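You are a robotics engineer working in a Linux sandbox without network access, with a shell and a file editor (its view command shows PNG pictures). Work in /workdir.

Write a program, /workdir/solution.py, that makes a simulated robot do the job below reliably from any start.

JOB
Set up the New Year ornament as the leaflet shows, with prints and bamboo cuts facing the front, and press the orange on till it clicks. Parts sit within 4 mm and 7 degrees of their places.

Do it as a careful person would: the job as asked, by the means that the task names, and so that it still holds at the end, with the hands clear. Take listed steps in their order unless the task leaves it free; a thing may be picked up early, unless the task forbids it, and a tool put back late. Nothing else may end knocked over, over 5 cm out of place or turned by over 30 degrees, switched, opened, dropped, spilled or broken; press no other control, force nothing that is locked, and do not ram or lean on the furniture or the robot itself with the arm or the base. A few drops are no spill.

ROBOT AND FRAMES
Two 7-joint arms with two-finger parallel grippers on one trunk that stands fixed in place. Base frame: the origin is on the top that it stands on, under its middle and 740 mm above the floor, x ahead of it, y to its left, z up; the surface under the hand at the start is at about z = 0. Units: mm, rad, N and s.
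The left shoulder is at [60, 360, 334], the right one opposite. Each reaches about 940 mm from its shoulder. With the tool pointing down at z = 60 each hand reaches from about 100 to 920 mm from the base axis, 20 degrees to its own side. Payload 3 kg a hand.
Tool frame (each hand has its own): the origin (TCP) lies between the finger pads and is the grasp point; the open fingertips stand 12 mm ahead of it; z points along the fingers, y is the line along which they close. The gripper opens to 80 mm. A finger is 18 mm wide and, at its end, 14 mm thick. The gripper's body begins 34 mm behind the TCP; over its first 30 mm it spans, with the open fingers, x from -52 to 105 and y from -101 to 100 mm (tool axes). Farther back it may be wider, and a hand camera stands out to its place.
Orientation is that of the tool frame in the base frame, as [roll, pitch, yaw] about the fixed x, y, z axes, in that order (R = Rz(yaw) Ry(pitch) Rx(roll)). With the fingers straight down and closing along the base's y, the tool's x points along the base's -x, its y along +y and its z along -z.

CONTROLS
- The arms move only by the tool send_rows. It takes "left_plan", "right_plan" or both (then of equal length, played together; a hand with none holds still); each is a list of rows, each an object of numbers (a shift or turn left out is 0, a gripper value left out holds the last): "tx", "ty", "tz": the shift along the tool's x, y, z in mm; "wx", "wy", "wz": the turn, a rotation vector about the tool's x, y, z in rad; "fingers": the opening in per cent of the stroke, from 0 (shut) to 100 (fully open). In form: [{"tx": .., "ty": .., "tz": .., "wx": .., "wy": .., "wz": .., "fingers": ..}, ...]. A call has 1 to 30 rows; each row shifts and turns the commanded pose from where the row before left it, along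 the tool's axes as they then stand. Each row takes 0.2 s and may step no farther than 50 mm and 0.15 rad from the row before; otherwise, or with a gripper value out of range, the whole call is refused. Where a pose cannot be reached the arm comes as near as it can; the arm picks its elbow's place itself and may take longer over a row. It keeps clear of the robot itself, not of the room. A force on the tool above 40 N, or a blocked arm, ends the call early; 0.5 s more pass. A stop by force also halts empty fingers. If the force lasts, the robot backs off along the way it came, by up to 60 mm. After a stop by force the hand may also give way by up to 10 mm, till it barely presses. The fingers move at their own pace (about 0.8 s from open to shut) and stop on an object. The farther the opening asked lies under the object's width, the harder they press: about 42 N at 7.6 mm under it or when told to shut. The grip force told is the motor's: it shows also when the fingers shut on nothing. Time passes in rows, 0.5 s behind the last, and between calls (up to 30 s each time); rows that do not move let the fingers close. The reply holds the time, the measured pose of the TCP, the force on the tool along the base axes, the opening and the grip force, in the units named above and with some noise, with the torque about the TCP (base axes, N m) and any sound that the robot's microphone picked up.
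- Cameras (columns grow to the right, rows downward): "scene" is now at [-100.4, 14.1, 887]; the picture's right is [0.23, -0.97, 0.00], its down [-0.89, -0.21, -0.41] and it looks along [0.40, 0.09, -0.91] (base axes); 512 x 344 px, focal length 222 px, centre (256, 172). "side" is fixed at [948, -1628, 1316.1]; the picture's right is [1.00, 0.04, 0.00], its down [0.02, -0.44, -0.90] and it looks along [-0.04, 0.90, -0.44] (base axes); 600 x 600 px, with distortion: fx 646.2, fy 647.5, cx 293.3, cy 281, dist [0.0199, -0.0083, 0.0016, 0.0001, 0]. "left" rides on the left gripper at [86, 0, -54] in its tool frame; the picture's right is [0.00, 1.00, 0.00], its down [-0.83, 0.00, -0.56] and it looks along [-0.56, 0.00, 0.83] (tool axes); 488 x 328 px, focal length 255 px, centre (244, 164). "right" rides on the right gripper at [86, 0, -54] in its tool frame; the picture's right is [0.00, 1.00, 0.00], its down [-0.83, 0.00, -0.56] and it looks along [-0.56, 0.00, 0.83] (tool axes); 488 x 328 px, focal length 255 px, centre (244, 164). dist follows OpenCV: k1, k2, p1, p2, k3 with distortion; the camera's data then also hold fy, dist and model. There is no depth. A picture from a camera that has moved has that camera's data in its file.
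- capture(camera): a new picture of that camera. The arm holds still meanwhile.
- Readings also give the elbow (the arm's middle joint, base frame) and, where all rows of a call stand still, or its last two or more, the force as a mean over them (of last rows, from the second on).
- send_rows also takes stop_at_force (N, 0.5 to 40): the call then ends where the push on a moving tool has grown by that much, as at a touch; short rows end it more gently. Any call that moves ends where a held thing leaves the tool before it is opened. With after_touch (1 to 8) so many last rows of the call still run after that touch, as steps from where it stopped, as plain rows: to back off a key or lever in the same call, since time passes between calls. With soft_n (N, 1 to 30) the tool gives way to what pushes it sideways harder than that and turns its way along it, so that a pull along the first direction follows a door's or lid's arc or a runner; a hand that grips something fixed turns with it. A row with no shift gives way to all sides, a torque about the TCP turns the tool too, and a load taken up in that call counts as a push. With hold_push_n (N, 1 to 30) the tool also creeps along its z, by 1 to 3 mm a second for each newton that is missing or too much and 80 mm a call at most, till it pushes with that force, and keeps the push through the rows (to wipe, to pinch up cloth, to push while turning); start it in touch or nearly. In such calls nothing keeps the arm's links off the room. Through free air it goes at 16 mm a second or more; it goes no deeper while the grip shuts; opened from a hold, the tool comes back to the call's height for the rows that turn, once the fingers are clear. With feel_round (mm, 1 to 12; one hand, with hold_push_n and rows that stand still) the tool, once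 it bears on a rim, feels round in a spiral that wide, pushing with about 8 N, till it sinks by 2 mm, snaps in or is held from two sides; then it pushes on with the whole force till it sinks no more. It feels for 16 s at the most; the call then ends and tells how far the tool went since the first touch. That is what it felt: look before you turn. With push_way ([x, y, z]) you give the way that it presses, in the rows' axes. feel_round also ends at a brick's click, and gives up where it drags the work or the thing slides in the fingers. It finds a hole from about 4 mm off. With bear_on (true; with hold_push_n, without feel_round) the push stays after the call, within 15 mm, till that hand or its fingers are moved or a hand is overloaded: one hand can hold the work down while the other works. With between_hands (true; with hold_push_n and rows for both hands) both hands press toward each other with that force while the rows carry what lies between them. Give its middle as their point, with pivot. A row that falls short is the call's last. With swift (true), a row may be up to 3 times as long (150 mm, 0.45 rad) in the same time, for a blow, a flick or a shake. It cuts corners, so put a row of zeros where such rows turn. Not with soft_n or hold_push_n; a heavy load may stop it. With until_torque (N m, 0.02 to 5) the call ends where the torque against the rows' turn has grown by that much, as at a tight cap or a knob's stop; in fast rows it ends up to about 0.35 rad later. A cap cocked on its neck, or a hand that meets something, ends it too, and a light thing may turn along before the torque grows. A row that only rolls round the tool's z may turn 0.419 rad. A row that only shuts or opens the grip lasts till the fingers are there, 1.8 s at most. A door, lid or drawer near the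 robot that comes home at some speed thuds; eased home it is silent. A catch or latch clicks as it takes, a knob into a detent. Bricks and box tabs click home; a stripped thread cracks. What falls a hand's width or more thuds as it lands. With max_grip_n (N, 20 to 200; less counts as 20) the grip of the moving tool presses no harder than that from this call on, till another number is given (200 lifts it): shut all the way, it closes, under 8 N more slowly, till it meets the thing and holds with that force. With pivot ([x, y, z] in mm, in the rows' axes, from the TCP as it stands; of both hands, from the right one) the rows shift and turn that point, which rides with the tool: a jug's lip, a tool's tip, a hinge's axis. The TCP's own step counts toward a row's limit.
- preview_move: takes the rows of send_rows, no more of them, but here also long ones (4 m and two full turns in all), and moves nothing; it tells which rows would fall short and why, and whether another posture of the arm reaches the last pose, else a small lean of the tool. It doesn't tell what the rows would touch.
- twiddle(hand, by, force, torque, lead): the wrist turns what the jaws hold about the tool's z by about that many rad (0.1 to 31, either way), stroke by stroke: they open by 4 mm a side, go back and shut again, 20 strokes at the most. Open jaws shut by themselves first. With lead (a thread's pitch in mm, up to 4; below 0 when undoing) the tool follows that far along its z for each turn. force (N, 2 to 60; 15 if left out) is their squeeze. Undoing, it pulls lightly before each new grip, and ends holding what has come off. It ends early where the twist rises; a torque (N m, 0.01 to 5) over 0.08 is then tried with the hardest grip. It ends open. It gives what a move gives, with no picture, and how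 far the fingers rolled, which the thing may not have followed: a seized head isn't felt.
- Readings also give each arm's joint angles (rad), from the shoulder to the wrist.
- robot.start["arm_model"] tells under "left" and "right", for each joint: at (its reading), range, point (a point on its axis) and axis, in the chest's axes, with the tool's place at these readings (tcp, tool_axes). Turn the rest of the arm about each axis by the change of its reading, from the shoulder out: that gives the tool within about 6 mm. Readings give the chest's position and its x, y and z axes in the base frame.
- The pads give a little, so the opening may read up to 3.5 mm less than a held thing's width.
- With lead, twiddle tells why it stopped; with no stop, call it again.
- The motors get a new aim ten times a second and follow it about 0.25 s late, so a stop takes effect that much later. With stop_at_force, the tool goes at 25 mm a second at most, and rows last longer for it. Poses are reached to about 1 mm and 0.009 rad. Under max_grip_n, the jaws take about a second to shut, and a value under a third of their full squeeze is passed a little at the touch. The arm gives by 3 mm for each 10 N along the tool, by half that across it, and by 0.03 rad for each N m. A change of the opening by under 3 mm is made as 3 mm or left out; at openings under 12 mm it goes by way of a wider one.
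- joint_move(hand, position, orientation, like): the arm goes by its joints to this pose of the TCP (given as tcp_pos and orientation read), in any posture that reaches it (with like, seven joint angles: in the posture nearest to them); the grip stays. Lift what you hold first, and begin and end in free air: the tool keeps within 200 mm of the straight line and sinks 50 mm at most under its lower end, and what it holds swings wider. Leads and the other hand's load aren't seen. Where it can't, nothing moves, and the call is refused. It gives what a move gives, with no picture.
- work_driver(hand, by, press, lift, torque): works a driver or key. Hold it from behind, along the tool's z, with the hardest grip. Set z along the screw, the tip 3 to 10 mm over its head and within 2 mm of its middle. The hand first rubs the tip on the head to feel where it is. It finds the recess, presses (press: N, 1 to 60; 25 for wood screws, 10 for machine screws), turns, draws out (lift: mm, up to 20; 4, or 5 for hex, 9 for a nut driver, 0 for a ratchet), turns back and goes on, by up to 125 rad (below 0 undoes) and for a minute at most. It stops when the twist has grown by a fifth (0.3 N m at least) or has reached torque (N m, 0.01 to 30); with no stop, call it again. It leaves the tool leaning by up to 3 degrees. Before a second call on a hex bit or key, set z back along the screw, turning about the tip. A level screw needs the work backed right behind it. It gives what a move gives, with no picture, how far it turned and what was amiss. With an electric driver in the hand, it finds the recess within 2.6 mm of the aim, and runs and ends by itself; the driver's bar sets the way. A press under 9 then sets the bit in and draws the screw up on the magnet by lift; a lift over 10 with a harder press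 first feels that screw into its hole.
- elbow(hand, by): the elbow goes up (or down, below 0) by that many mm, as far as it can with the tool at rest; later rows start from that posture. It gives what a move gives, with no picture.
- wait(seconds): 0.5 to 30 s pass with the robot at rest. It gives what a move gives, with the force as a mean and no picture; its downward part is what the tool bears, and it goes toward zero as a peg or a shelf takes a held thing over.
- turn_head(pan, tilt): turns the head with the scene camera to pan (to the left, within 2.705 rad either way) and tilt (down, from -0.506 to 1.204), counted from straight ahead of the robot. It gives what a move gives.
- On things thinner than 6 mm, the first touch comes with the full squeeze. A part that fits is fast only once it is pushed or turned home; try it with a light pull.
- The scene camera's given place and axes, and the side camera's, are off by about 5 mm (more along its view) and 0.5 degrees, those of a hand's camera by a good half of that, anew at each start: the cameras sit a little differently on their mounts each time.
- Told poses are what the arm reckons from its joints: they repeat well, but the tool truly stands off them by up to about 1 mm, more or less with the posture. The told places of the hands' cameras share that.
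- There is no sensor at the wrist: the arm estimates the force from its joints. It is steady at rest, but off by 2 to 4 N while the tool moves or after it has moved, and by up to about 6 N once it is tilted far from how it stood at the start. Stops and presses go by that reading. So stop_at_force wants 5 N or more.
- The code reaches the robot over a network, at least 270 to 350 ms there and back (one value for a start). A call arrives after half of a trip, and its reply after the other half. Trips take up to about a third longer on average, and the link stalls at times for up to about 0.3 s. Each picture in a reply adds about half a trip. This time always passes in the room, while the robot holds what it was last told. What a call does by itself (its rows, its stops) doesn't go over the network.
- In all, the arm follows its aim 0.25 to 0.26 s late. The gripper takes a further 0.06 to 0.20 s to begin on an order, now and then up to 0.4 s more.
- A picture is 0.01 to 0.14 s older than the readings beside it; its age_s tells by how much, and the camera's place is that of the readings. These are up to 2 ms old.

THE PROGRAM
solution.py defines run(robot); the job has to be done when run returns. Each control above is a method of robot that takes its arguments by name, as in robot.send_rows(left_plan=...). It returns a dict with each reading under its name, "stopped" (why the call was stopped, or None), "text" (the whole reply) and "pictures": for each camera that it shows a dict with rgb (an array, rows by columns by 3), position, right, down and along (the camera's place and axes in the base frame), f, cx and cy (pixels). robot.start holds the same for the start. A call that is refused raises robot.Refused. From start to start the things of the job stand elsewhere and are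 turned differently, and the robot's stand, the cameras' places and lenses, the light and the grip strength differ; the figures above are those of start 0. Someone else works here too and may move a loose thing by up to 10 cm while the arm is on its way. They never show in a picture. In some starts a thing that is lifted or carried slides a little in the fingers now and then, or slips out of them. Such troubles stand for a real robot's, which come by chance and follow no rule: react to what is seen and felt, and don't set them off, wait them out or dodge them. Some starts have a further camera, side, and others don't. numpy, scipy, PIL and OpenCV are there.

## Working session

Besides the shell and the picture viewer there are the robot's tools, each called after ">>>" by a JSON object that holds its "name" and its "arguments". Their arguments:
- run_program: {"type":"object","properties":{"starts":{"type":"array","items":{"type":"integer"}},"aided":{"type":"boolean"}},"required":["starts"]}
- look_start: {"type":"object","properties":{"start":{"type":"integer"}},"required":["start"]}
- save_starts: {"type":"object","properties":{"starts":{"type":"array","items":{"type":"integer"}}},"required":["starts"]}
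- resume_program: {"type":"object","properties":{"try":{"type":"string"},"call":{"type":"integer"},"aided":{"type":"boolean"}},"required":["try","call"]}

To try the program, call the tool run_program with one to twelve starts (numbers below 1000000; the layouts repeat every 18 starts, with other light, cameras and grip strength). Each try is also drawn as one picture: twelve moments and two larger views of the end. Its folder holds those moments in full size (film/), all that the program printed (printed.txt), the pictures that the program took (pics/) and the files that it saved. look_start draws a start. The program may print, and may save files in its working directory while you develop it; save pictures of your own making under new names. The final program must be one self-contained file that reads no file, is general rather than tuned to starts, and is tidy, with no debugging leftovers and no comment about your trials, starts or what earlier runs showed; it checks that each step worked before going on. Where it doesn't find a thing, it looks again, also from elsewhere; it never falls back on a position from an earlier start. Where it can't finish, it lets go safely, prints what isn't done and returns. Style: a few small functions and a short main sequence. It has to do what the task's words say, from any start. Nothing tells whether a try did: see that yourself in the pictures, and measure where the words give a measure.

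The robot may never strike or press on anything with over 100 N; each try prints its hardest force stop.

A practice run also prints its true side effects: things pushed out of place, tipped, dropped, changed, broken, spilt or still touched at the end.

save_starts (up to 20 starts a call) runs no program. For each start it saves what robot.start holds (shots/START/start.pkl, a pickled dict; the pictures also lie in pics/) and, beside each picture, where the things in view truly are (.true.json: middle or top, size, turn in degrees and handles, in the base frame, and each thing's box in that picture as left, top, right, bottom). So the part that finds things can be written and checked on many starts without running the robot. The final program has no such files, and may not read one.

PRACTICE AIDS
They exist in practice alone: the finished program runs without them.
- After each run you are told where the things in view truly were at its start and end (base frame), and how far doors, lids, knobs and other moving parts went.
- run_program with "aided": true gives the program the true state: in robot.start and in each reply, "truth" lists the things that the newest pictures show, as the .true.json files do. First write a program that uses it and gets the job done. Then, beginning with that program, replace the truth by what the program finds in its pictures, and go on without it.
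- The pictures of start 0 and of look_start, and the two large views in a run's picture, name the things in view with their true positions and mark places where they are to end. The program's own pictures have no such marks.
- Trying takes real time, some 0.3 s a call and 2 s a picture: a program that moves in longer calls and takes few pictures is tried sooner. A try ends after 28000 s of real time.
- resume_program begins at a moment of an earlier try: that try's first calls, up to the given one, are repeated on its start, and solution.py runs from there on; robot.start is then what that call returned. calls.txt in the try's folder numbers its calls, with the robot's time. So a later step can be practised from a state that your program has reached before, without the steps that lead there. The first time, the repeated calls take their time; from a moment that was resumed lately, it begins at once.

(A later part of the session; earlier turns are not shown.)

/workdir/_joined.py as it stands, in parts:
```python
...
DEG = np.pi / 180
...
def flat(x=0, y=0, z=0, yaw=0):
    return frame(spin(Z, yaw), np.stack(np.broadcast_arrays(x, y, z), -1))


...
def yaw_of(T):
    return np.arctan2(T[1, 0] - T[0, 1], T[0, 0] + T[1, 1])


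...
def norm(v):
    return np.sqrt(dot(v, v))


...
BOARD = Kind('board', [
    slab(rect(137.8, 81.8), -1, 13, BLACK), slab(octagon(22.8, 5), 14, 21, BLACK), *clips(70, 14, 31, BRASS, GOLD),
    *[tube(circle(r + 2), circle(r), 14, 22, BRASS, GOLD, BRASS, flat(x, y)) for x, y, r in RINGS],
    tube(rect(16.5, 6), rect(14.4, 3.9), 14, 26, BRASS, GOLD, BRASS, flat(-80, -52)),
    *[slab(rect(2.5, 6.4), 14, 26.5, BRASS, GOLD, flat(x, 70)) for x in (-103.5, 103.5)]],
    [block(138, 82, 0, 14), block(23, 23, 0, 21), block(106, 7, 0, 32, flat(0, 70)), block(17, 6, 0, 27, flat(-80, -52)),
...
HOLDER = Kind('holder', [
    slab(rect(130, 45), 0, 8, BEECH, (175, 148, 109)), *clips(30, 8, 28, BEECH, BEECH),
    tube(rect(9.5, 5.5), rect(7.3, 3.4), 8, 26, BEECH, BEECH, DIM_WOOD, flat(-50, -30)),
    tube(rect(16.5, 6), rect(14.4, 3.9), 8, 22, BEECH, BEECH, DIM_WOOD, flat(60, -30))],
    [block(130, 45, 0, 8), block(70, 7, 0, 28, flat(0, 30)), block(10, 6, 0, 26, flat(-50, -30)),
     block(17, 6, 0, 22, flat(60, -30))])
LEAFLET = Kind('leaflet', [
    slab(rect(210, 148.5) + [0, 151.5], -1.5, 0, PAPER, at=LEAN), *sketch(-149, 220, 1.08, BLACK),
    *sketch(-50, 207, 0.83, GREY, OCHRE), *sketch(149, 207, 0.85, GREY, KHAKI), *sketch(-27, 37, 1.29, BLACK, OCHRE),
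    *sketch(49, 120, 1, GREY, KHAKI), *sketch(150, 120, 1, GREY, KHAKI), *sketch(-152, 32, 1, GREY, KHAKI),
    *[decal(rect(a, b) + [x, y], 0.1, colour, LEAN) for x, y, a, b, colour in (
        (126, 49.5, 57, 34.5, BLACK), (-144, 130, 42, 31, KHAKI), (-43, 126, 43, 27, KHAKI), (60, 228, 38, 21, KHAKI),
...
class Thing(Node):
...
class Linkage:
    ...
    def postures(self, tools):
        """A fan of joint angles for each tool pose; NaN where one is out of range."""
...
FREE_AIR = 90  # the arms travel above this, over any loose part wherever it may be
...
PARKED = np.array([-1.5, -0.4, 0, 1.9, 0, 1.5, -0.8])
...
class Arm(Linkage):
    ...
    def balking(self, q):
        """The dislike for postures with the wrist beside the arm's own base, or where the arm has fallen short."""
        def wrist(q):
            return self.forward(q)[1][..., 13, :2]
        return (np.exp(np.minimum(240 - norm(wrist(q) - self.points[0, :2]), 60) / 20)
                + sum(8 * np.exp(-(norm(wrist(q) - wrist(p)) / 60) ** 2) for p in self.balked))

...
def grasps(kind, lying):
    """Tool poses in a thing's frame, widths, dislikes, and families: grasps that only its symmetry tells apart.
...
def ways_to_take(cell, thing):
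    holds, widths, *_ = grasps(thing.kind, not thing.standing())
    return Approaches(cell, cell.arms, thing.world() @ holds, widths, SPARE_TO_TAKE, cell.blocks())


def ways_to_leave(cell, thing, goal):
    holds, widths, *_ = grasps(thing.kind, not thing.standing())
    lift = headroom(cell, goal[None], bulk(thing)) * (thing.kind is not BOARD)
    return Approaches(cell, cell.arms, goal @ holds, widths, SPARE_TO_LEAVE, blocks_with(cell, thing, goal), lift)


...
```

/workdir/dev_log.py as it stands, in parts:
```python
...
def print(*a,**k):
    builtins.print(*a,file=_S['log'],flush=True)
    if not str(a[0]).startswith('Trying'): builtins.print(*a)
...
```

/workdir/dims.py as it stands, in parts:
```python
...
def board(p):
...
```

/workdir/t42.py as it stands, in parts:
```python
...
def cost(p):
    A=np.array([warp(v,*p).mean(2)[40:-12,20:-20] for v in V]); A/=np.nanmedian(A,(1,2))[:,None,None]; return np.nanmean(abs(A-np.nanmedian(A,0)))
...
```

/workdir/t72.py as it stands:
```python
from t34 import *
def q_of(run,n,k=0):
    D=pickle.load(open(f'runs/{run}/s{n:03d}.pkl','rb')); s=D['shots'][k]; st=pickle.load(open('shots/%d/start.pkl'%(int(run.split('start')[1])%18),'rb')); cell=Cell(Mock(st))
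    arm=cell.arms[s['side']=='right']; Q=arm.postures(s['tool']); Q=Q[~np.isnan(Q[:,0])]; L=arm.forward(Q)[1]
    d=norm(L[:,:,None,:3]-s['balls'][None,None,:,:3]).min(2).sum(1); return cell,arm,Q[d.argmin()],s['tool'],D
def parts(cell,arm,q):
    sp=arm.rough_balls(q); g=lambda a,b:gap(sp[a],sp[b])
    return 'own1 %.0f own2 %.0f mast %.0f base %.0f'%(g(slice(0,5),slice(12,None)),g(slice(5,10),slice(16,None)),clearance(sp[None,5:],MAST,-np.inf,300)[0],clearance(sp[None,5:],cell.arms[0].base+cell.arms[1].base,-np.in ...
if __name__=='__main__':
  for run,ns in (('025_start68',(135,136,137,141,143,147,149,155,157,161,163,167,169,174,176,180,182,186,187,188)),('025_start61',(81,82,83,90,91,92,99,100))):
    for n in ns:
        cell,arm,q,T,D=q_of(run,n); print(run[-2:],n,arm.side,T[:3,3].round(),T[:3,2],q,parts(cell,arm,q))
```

```bash
cd /workdir && cat src/c_parts.py | sed -n 1,175p
```

```text
# ---------------------------------------------------------------- the things

PAD = 55
TABLE, BLACK, INK, WHITE, PAPER = (190, 165, 125), (51, 51, 51), (58, 52, 46), (209, 210, 206), (205, 206, 203)
GOLD, BRASS, GILT, RED, ORANGE = (190, 155, 72), (74, 58, 30), (210, 164, 77), (185, 60, 55), (195, 116, 48)
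WOOD, BEECH, DIM_WOOD, BROWN = (187, 168, 130), (160, 133, 97), (128, 113, 86), (140, 110, 75)
STRAW, ROPE, CREAM, SHADE = (160, 134, 85), (85, 72, 44), (196, 186, 153), (82, 68, 50)
GREEN, PINE, LEAF, CUT, PITH = (75, 129, 62), (46, 62, 43), (58, 95, 54), (218, 215, 172), (180, 172, 122)
GREY, KHAKI, OCHRE, SEPIA = (90, 89, 89), (155, 140, 95), (105, 82, 45), (95, 80, 68)
UPRIGHT = pose(turn=(np.pi / 2, 0, 0))
LEAN = pose((0, -96.3, 0), (62 * DEG, 0, 0))
POLES = ((0, 6, 92), (-5.3, -3.1, 74), (5.3, -3.1, 60))
RINGS = ((-100, 18, 19), (100, 18, 19), (80, -50, 17))
BOARD_TOP, BOARD_CORNERS = 14, np.c_[rect(138, 82), [8] * 4]
ALL_ROUND, ACROSS, ALONG = range(0, 360, 10), (0, 180), (90, 270)


class Kind:
    """A mesh, its blocks, and its holds: (point, width, headings of the hand, dislike).

    `period` is the turn in degrees after which it looks the same, 0 for a round thing; `yaws` are the ways
    it may face."""

    def __init__(self, name, skins, blocks, holds=(), period=360, yaws=None):
        self.name, self.skins, self.blocks, self.holds, self.period = name, skins, blocks, holds, period
        self.shape, self.yaws = Shape(*skins), np.array(yaws or range(0, period or 1, 15)) * DEG

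    def resting(self, axes):
        """The poses in which the thing, turned so, just touches the floor with its middle over the origin."""
        lowest = (axes[..., 2, :] @ self.shape.corners.T).min(-1)
        return frame(axes, -axes @ self.shape.middle * [1, 1, 0] - lowest[..., None] * Z)


def joined(members):
    """One kind for a group of (kind, pose). It stands for the first of them."""
    skins = [(apply(T, points), colours) for kind, T in members for points, colours in kind.skins]
    return Kind(members[0][0].name, skins, []) if members[1:] else members[0][0]


def clips(y, low, high, side, top):
    return [slab(rect(10, 1.7), low, high, side, top, flat(x, y + k)) for x in (-60, 60) for k in (-4.8, 4.8)]


def turned(colour, radii, heights):
    """A round thing with a dark hole under it, as wide as the first radius."""
    hole = (0, 8, np.multiply(colour, 0.2)), (radii[0] - 1.2, 8, np.multiply(colour, 0.45))
    return lathe(*hole, *[(r, z, colour) for r, z in zip(radii, heights)], n=40)


def pole(x, y, z):
    outer, inner = circle(5.3, 16), circle(3.3, 16)
    return loft((outer, 28, GREEN), (outer, z + 1.6 * outer[:, 1], CUT), (inner, z + 1.6 * inner[:, 1], PITH),
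                (inner * 0, z, PITH), at=flat(x, y))


def sketch(x, y, size, board, screen=None):
    """One of the leaflet's drawings of the board, perhaps with the screen on it."""
    corners = np.array([[-39, -3], [23, -17], [40, 3], [-24, 17], [-16, 10], [32, 2], [32, 35], [-16, 44]]) * size + [x, y]
    return [decal(corners[:4], 0.1, board, LEAN)] + [decal(corners[4:], 0.2, screen, LEAN) for _ in range(bool(screen))]


def hold_on_poles(heading):
    across = spin(Z, heading * DEG)[:, 1]
    offsets = np.array(POLES) @ across
    middle = 56 * Z + across * (offsets.max() + offsets.min()) / 2
    return middle, np.ptp(offsets) + 10.4, [heading], (heading % 60 > 0) / 2


BOARD = Kind('board', [
    slab(rect(137.8, 81.8), -1, 13, BLACK), slab(octagon(22.8, 5), 14, 21, BLACK), *clips(70, 14, 31, BRASS, GOLD),
    *[tube(circle(r + 2), circle(r), 14, 22, BRASS, GOLD, BRASS, flat(x, y)) for x, y, r in RINGS],
    tube(rect(16.5, 6), rect(14.4, 3.9), 14, 26, BRASS, GOLD, BRASS, flat(-80, -52)),
    *[slab(rect(2.5, 6.4), 14, 26.5, BRASS, GOLD, flat(x, 70)) for x in (-103.5, 103.5)]],
    [block(138, 82, 0, 14), block(23, 23, 0, 21), block(106, 7, 0, 32, flat(0, 70)), block(17, 6, 0, 27, flat(-80, -52)),
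     *[drum(r + 2, 0, 22, flat(x, y)) for x, y, r in RINGS]], [((0, 0, 27.5), 45.6, ACROSS + ALONG, 0)])
HOLDER = Kind('holder', [
    slab(rect(130, 45), 0, 8, BEECH, (175, 148, 109)), *clips(30, 8, 28, BEECH, BEECH),
    tube(rect(9.5, 5.5), rect(7.3, 3.4), 8, 26, BEECH, BEECH, DIM_WOOD, flat(-50, -30)),
    tube(rect(16.5, 6), rect(14.4, 3.9), 8, 22, BEECH, BEECH, DIM_WOOD, flat(60, -30))],
    [block(130, 45, 0, 8), block(70, 7, 0, 28, flat(0, 30)), block(10, 6, 0, 26, flat(-50, -30)),
     block(17, 6, 0, 22, flat(60, -30))])
LEAFLET = Kind('leaflet', [
    slab(rect(210, 148.5) + [0, 151.5], -1.5, 0, PAPER, at=LEAN), *sketch(-149, 220, 1.08, BLACK),
    *sketch(-50, 207, 0.83, GREY, OCHRE), *sketch(149, 207, 0.85, GREY, KHAKI), *sketch(-27, 37, 1.29, BLACK, OCHRE),
    *sketch(49, 120, 1, GREY, KHAKI), *sketch(150, 120, 1, GREY, KHAKI), *sketch(-152, 32, 1, GREY, KHAKI),
    *[decal(rect(a, b) + [x, y], 0.1, colour, LEAN) for x, y, a, b, colour in (
        (126, 49.5, 57, 34.5, BLACK), (-144, 130, 42, 31, KHAKI), (-43, 126, 43, 27, KHAKI), (60, 228, 38, 21, KHAKI),
        (48, 197, 46, 9, GREY))], decal(octagon(21, 7) + [126, 49], 0.2, KHAKI, LEAN)],
    [block(215, 152, -60, 6, LEAN @ flat(0, 150)), block(215, 60, 0, 170, flat(0, 45))], yaws=range(-135, -40, 10))
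FOOT = Kind('foot', [
    tube(octagon(27, 7.6), octagon(24.5, 6.2), 0, 44, WOOD, WOOD, DIM_WOOD), slab(octagon(24.5, 6.2), 0, 0.2, SHADE),
    *[slab(circle(7, 16) + [0, 22], 26, 27.1, SHADE, at=flat(yaw=k * np.pi / 2) @ UPRIGHT) for k in range(4)]],
    [block(27, 27, 0, 44, corner=8)], [((0, 0, 30), 54, ACROSS + ALONG, 0)], period=90)
SCREEN = Kind('screen', [
    slab(rect(99.9, 1.9), 0, 124.9, SEPIA, INK), decal(rect(97.7, 60) + [0, 62.4], 2, GILT, UPRIGHT),
    decal(circle(12.2, 16) + [64.3, 102.2], 2.1, RED, UPRIGHT)],
    [block(100, 2, 0, 125)], [((-32, 0, 106), 4, [0], 0), ((32, 0, 106), 4, [180], 0), ((0, 0, 106), 4, ACROSS, 3)])
TRAY = Kind('tray', [
    loft((octagon(0, 0), 0, WOOD), (octagon(22.8, 5), 0, DIM_WOOD), (octagon(22.8, 5), 7.3, DIM_WOOD),
         (octagon(26, 6), 7.3, WOOD), (octagon(50, 16), 7.3, WOOD), (octagon(50, 16), 25, WOOD),
         (octagon(47, 14.2), 25, DIM_WOOD), (octagon(47, 14.2), 11, BEECH), (octagon(0, 0), 11, BEECH)),
    lathe((45, 11.2, RED), (38, 11.2, WHITE), (0, 11.2, WHITE), n=4), slab(circle(6, 16), 11, 21.5, WOOD, at=flat(0, -5)),
    tube(rect(9.5, 5.5), rect(7.35, 3.45), 11, 29, (135, 50, 45), RED, (110, 35, 35), flat(0, 38))],
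    [block(50, 50, 8, 25, corner=22, wall=3), block(50, 50, 8, 11, corner=22), drum(6, 0, 21.5, flat(0, -5)),
     block(9.5, 5.5, 11, 29, flat(0, 38)), block(22.8, 22.8, 0, 8, corner=8)],
    [((0, -5, 25.5), 12, ALL_ROUND, 0.5), ((0, -48.5, 25.5), 3, ACROSS, 0), ((-48.5, 0, 25.5), 3, ALONG, 0),
     ((48.5, 0, 25.5), 3, ALONG, 0), ((0, 0, -2), 45.6, ACROSS + ALONG, 10)])
LARGE = Kind('large mochi', [
    turned(WHITE, (7.7, 22, 26.9, 29, 28, 26.9, 23.6, 17.9, 10, 5, 5, 4, 0),
           (0, 0, 1.8, 6.5, 14.4, 18.7, 22.6, 25.2, 25.7, 25.7, 32.2, 33.8, 33.8))],
    [drum(29, 0, 26), drum(5, 0, 34)], [((0, 0, 20), 58, ALL_ROUND, 0)], period=0)
FAN = Kind('fan', [
    slab(np.vstack([[0, 40], arc(56, 58 * DEG) + [0, 50]]), -1.5, 1.5, RED, at=UPRIGHT), slab(rect(5.9, 2), 0, 50, INK),
    slab(circle(11, 16) + [0, 89], 1, 1.7, GILT, at=UPRIGHT)],
    [block(6, 2, 0, 60), block(30, 1.5, 55, 106), block(48, 1.5, 68, 96)],
    [((0, 0, 88), 3, ACROSS, 0), ((0, 0, 37), 12, ALONG, 10)])
SMALL = Kind('small mochi', [
    turned(WHITE, (6.7, 17.6, 21.1, 22.9, 22.1, 21.1, 18.5, 14.2, 8, 3.5, 3.5, 2.5, 0),
           (0, 0, 1.8, 5.5, 12.2, 15.6, 18.7, 20.9, 21.2, 21.2, 27.6, 29, 29))],
    [drum(23, 0, 22), drum(4, 0, 29)], [((0, 0, 17), 46, ALL_ROUND, 0)], period=0)
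FRUIT = Kind('orange', [
    turned(ORANGE, (4.7, 7, 10.9, 13.8, 15.2, 14.5, 12.4, 8.8, 3.5, 0), (0, 0, 2.6, 6.2, 11, 15.8, 19.5, 22.5, 24.1, 24.2))],
    [drum(15, 0, 25)], [((0, 0, 16.5), 30, ALL_ROUND, 0)], period=0)
FRUIT.shape.colours[FRUIT.shape.faces[..., 2].min(1) > 24] = LEAF  # without edges, as it may point any way
TUB = Kind('tub', [
    lathe((0, 0, STRAW), (16.7, 0, STRAW), (17.2, 12.1, ROPE), (17.2, 15.5, STRAW), (17.2, 25.1, ROPE),
          (17.2, 28.5, STRAW), (17.1, 33.8, STRAW), (13.7, 33.8, ROPE), (12.8, 5, (46, 37, 23)), (0, 5, ROPE))],
    [drum(17, 0, 34)], [((0, 0, 30), 34, ALL_ROUND, 0)], period=0)
BAMBOO = Kind('bamboo', [slab(circle(11.5), 0, 28, PINE), *[pole(*p) for p in POLES]],
              [drum(11.5, 0, 36), *[drum(5.2, 0, z + 8, flat(x, y)) for x, y, z in POLES]],
              [hold_on_poles(heading) for heading in ALL_ROUND])
BARREL = Kind('barrel', [
    lathe((0, 0, CREAM), (14.3, 0, CREAM), (15.9, 10, BROWN), (15.9, 11.8, CREAM), (16.2, 21, CREAM),
          (15.5, 32.7, BROWN), (15.5, 34.7, CREAM), (15, 36, CREAM), (0, 36, CREAM)),
    loft(*[(-np.vstack([arc(16.4, 37 * DEG, 9), arc(15, 37 * DEG, 9)[::-1]]), z, RED) for z in (11.8, 32.4)])],
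    [drum(16, 0, 36)], [((0, 0, 30), 32, ALL_ROUND, 0)])
PLAQUE = Kind('plaque', [
    slab(rect(13, 2.5), 0, 66, WOOD), decal([(9, 42.3), (8.4, 60.3), (-3.5, 60.3), (-7, 55), (-7, 42.3)], 2.6, SEPIA, UPRIGHT),
    decal([(5.4, 16.7), (8.5, 24), (8, 35), (-8, 35), (-8.7, 24), (-5.6, 16.7)], 2.6, INK, UPRIGHT)],
    [block(13, 2.5, 0, 66)], [((0, 0, 52), 26, ALONG, 0), ((0, 0, 52), 5, ACROSS, 0)])
SLOTS = {SCREEN: flat(0, 30, 8), FAN: flat(-50, -30, 8), PLAQUE: flat(60, -30, 8)}


class Node:
    """A pose within a parent's; a fit to pictures may adjust it."""

    def __init__(self, T=np.eye(4), parent=None):
        self.T, self.parent = T, parent

    def chain(self):
        return (self.parent.chain() if self.parent else []) + [self]

    def world(self):
        return self.parent.world() @ self.T if self.parent else self.T

    def attach(self, parent, T=None):
        """Hands it to another parent, at the given pose in the base frame or where it is."""
        T = self.world() if T is None else T
        self.parent, self.T = parent, inv(parent.world()) @ T if parent else T


class Thing(Node):
    def __init__(self, kind, T=np.eye(4), parent=None):
        super().__init__(T, parent)
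        self.kind, self.shape, self.name, self.lost = kind, kind.shape, kind.name, False

    def blocks(self):
        return [(self.world() @ T, *rest) for T, *rest in self.kind.blocks]

    def centre(self):
        return apply(self.world(), self.shape.middle)

    def standing(self):
        """Whether it is in its place or upright on the table."""
        return bool(self.parent) or self.T[2, 2] > np.cos(4 * DEG) and self.T[2, 3] < 4
```

```bash
cd /workdir && export OMP_NUM_THREADS=1 OPENBLAS_NUM_THREADS=1 && cat > t75.py <<'E'
from t72 import *
cell,arm,q,T,D=q_of('026_start86',135)
print(q,parts(cell,arm,q),T[:3,3],T[:3,2])
cell.things=[Thing(BYNAME[n],T) for n,T in D['things']]; cell.floor=FREE_AIR
cell.board,cell.holder,cell.leaflet=[[t for t in cell.things if t.kind is k][0] for k in(BOARD,HOLDER,LEAFLET)]
for t in cell.things: print(t.name,t.T[:3,3],yaw_of(t.T)/DEG)
for a in cell.arms: a.q=PARKED.copy()
thing=cell.things[D['thing']]; goal=flat(*cell.board.T[:3,3],yaw_of(cell.board.T))@flat(80,-50,14)
holds,widths,dis,fam=grasps(thing.kind,False)
tk=ways_to_take(cell,thing); lv=ways_to_leave(cell,thing,goal)
print('take',np.isfinite(tk.cost).sum(1),'leave',np.isfinite(lv.cost).sum(1))
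for k in np.argsort(tk.cost[1])[:25]:
    tool=thing.T@holds[k]; Q=arm.postures(tool); q0=Q[np.nan_to_num(norm(Q-tk.q[1,k]),nan=9).argmin()]
    print('%.1f %.1f'%(tk.cost[1,k],lv.cost[1,k]),tool[:3,2],tool[:3,0],q0,parts(cell,arm,q0),'balk %.1f'%arm.balking(q0))
print()
tot=tk.cost[1]+lv.cost[1]
for k in np.argsort(tot)[:25]:
    tool=thing.T@holds[k]; Q=arm.postures(tool); q0=Q[np.nan_to_num(norm(Q-tk.q[1,k]),nan=9).argmin()]
    print('%.1f %.1f'%(tk.cost[1,k],lv.cost[1,k]),tool[:3,2],tool[:3,0],q0,parts(cell,arm,q0),'balk %.1f'%arm.balking(q0))
print(arm.low,arm.high)
E
python t75.py
```

```text
[-1.48 -0.23  1.11  2.98  2.46 -0.2  -1.2 ] own1 8 own2 183 mast 224 base 16 [ 181.1 -543.5  124.3] [-0.03 -0.34 -0.94]
board [ 357.54 -121.81   -0.01] 7.724891776792528
holder [ 457.79 -377.13    0.  ] -98.31646127400579
screen [348.24 -52.39  13.99] 7.888141213322672
fan [353.22 -84.84  61.69] 7.721309903208822
plaque [ 419.43 -432.16    8.  ] -98.31646127400579
leaflet [701.83  88.09   0.  ] -89.24180620690716
tray [ 357.51 -122.35   50.69] 7.717981797581563
foot [ 357.47 -122.36   13.99] 7.625267338526314
large mochi [ 358.23 -127.45   61.7 ] 7.6029288956463335
small mochi [ 358.69 -126.56   87.4 ] 7.759194183369871
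orange [ 358.94 -125.85  108.6 ] 7.63015246891332
bamboo [ 257.3  -116.22   18.99] 8.119744197567051
bamboo [454.86 -91.15  18.99] 7.412901430494745
barrel [ 181.52 -544.66   -0.14] 142.34896498298036
tub [ 256.94 -116.19   13.99] 7.834527869121582
tub [454.44 -90.95  13.99] 7.527983446226997
take [  0 130] leave [38 51]
4.5 inf [-0.34  0.37 -0.87] [ 0.58 -0.64 -0.5 ] [ 0.51 -1.1  -1.91  2.77 -1.28  1.36 -2.37] own1 62 own2 190 mast 300 base 74 balk 0.1
4.5 inf [-0.34  0.54 -0.77] [-0.41  0.65  0.64] [ 0.6   1.2  -1.2   2.66  1.14  1.5  -0.84] own1 144 own2 181 mast 300 base 62 balk 0.0
4.5 inf [-0.24  0.59 -0.77] [-0.29  0.71  0.64] [ 0.5   1.09 -1.19  2.66  1.13  1.46 -0.73] own1 144 own2 186 mast 300 base 62 balk 0.0
4.5 inf [-0.27  0.42 -0.87] [ 0.46 -0.73 -0.5 ] [ 0.43 -1.18 -1.91  2.77 -1.29  1.39 -2.25] own1 63 own2 185 mast 300 base 73 balk 0.1
4.5 inf [-0.43  0.48 -0.77] [-0.52  0.57  0.64] [ 0.58  1.   -1.15  2.68  0.99  1.27 -0.84] own1 144 own2 192 mast 300 base 62 balk 0.0
4.5 inf [-0.27  0.42 -0.87] [-0.46  0.73  0.5 ] [ 0.38 -1.34 -1.9   2.76 -1.36  1.53  0.92] own1 64 own2 190 mast 300 base 43 balk 0.1
4.5 inf [-0.14  0.63 -0.77] [-0.16  0.75  0.64] [ 0.39  0.98 -1.18  2.68  1.12  1.41 -0.61] own1 146 own2 193 mast 300 base 64 balk 0.0
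4.5 inf [-0.4   0.31 -0.87] [ 0.69 -0.53 -0.5 ] [ 0.59 -1.01 -1.91  2.78 -1.27  1.32 -2.49] own1 59 own2 196 mast 300 base 74 balk 0.1
4.5 inf [-0.4   0.31 -0.87] [-0.69  0.53  0.5 ] [ 0.54 -1.16 -1.89  2.77 -1.34  1.46  0.68] own1 60 own2 207 mast 300 base 47 balk 0.1
4.5 inf [-0.19  0.46 -0.87] [-0.33  0.8   0.5 ] [ 0.47 -0.96 -1.95  2.79 -1.14  1.13  0.92] own1 60 own2 224 mast 300 base 45 balk 0.2
4.5 inf [-0.34  0.37 -0.87] [-0.58  0.64  0.5 ] [ 0.46 -1.25 -1.9   2.76 -1.35  1.5   0.8 ] own1 63 own2 199 mast 300 base 44 balk 0.1
4.6 inf [-0.51  0.39 -0.77] [-0.61  0.47  0.64] [ 0.69  1.09 -1.15  2.69  1.02  1.28 -0.96] own1 145 own2 188 mast 300 base 63 balk 0.0
4.6 inf [-0.57  0.3  -0.77] [-0.68  0.36  0.64] [ 0.79 -1.03 -1.94  2.69 -1.19  1.49  0.57] own1 91 own2 197 mast 300 base 66 balk 0.0
4.6 inf [-0.19  0.46 -0.87] [ 0.33 -0.8  -0.5 ] [ 0.35 -1.25 -1.92  2.77 -1.3   1.4  -2.14] own1 62 own2 181 mast 300 base 70 balk 0.1
4.6 inf [-0.03  0.64 -0.77] [-0.03  0.77  0.64] [ 0.46  1.26 -1.24  2.68  1.31  1.72 -0.61] own1 147 own2 174 mast 300 base 66 balk 0.0
4.6 inf [-0.44  0.23 -0.87] [-0.77  0.4   0.5 ] [ 0.62 -1.05 -1.89  2.79 -1.34  1.4   0.57] own1 55 own2 207 mast 300 base 51 balk 0.1
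4.6 inf [-0.44  0.23 -0.87] [ 0.77 -0.4  -0.5 ] [ 0.67 -0.9  -1.91  2.8  -1.27  1.27 -2.61] own1 54 own2 202 mast 300 base 71 balk 0.2
4.6 inf [-0.11  0.49 -0.87] [-0.19  0.85  0.5 ] [ 0.38 -1.02 -1.96  2.8  -1.16  1.13  1.04] own1 57 own2 223 mast 300 base 47 balk 0.2
4.7 inf [-0.11  0.49 -0.87] [ 0.19 -0.85 -0.5 ] [ 0.26 -1.32 -1.94  2.78 -1.32  1.41 -2.02] own1 59 own2 178 mast 300 base 64 balk 0.2
4.7 inf [-0.61  0.19 -0.77] [-0.73  0.23  0.64] [ 0.68 -1.46 -1.88  2.69 -1.44  1.94  0.57] own1 86 own2 144 mast 300 base 69 balk 0.0
4.7 inf [ 0.09  0.64 -0.77] [0.1  0.76 0.64] [ 0.36  1.11 -1.23  2.71  1.31  1.62 -0.49] own1 143 own2 179 mast 300 base 69 balk 0.0
4.7 inf [-0.29  0.71 -0.64] [-0.24  0.59  0.77] [ 0.39  1.15 -1.14  2.55  1.02  1.61 -0.73] own1 154 own2 178 mast 300 base 81 balk 0.0
4.7 inf [-0.41  0.65 -0.64] [-0.34  0.54  0.77] [ 0.39  1.02 -1.09  2.56  0.89  1.44 -0.73] own1 154 own2 188 mast 300 base 81 balk 0.0
4.7 inf [-0.52  0.57 -0.64] [-0.43  0.48  0.77] [ 0.52  1.12 -1.12  2.56  0.91  1.46 -0.84] own1 153 own2 183 mast 300 base 81 balk 0.0
4.8 inf [-0.16  0.75 -0.64] [-0.14  0.63  0.77] [ 0.26  1.03 -1.12  2.57  1.01  1.56 -0.61] own1 156 own2 186 mast 300 base 81 balk 0.0

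7.6 2.6 [-0.02 -0.17 -0.98] [ 0.13  0.98 -0.17] [-0.54  0.27 -0.43  2.8  -2.81  0.03 -2.72] own1 75 own2 199 mast 300 base 24 balk 0.2
7.3 3.3 [-0.05 -0.17 -0.98] [ 0.3   0.94 -0.17] [ 1.38 -0.21 -2.64  2.94 -2.14  0.23 -3.55] own1 47 own2 213 mast 300 base 14 balk 1.8
8.1 2.8 [ 0.01 -0.17 -0.98] [-0.04  0.98 -0.17] [-0.73  0.24 -0.29  2.81 -2.8   0.06 -2.96] own1 80 own2 203 mast 300 base 13 balk 0.2
8.3 2.8 [-0.1  -0.33 -0.94] [ 0.28  0.9  -0.34] [-2.46 -0.63  2.34  2.89  2.43  0.16 -0.61] own1 27 own2 202 mast 300 base 5 balk 2.5
10.2 3.7 [-0.1  -0.33 -0.94] [-0.28 -0.9   0.34] [ 0.45  0.54 -0.79  2.82  2.78  0.07  1.98] own1 33 own2 204 mast 300 base 4 balk 0.5
10.8 3.1 [-0.05 -0.34 -0.94] [-0.13 -0.93  0.34] [-2.55 -0.57  2.29  2.88  2.69  0.17  1.98] own1 17 own2 209 mast 300 base 4 balk 1.3
inf inf [-0.52  0.57 -0.64] [ 0.43 -0.48 -0.77] [-0.82  0.37 -0.1   2.65 -0.05  1.   -3.2 ] own1 218 own2 226 mast 300 base 100 balk 0.0
inf inf [-0.43  0.48 -0.77] [ 0.52 -0.57 -0.64] [-0.82  0.26 -0.11  2.77 -0.06  0.8  -3.2 ] own1 179 own2 227 mast 300 base 98 balk 0.1
4.5 inf [-0.34  0.37 -0.87] [ 0.58 -0.64 -0.5 ] [ 0.51 -1.1  -1.91  2.77 -1.28  1.36 -2.37] own1 62 own2 190 mast 300 base 74 balk 0.1
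5.8 inf [-0.23  0.25 -0.94] [ 0.63 -0.69 -0.34] [ 0.44 -0.94 -1.9   2.88 -1.38  1.11 -2.37] own1 27 own2 200 mast 300 base 44 balk 0.6
inf inf [-0.12  0.13 -0.98] [ 0.66 -0.73 -0.17] [-0.42  0.5  -0.72  2.66 -2.33 -0.38 -1.08] own1 126 own2 171 mast 300 base 63 balk 0.0
inf inf [-0.  0. -1.] [ 0.67 -0.74 -0.  ] [-0.37  0.24 -0.21  2.92  1.89  0.05  1.51] own1 83 own2 203 mast 300 base 52 balk 1.6
8.4 inf [ 0.12 -0.13 -0.98] [ 0.66 -0.73  0.17] [-1.94  0.29  0.6   2.87 -2.6   0.14 -1.08] own1 33 own2 196 mast 300 base 36 balk 0.6
inf inf [ 0.23 -0.25 -0.94] [ 0.63 -0.69  0.34] [-0.01  0.22 -0.77  2.96  2.79  0.35  0.45] own1 1 own2 217 mast 300 base 1 balk 2.5
inf inf [-0.52  0.57  0.64] [-0.43  0.48 -0.77] [-1.47  1.41  0.41  1.76 -0.19  2.41 -2.61] own1 266 own2 107 mast 300 base 100 balk 0.0
inf inf [-0.58  0.64  0.5 ] [-0.34  0.37 -0.87] [-1.41  1.29  0.39  1.84 -0.23  2.26 -2.72] own1 279 own2 136 mast 300 base 101 balk 0.0
inf inf [-0.63  0.69  0.34] [-0.23  0.25 -0.94] [-1.33  1.14  0.34  1.94 -0.24  2.09 -2.84] own1 280 own2 157 mast 300 base 102 balk 0.0
inf inf [-0.66  0.73  0.17] [-0.12  0.13 -0.98] [-1.21  0.99  0.25  2.05 -0.2   1.91 -2.96] own1 283 own2 180 mast 300 base 102 balk 0.0
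inf inf [-0.67  0.74  0.  ] [-0.  0. -1.] [-1.25  0.87  0.29  2.16 -0.23  1.75 -2.96] own1 280 own2 192 mast 300 base 102 balk 0.0
inf inf [-0.66  0.73 -0.17] [ 0.12 -0.13 -0.98] [-1.07  0.72  0.13  2.28 -0.15  1.56 -3.08] own1 282 own2 208 mast 300 base 102 balk 0.0
inf inf [-0.63  0.69 -0.34] [ 0.23 -0.25 -0.94] [-1.1   0.6   0.15  2.4  -0.16  1.38 -3.08] own1 268 own2 216 mast 300 base 102 balk 0.0
inf inf [-0.58  0.64 -0.5 ] [ 0.34 -0.37 -0.87] [-1.13  0.48  0.18  2.52 -0.18  1.2  -3.08] own1 235 own2 222 mast 300 base 101 balk 0.0
inf inf [ 0.27 -0.42  0.87] [-0.46  0.73  0.5 ] [nan nan nan nan nan nan nan] own1 nan own2 nan mast nan base nan balk nan
inf inf [ 0.18 -0.29  0.94] [-0.5   0.79  0.34] [nan nan nan nan nan nan nan] own1 nan own2 nan mast nan base nan balk nan
inf inf [ 0.09 -0.15  0.98] [-0.53  0.83  0.17] [nan nan nan nan nan nan nan] own1 nan own2 nan mast nan base nan balk nan
[-2.86 -1.73 -2.86  0.1  -2.86 -0.58 -3.65] [2.86 1.73 2.86 3.04 2.86 3.12 2.08]
```

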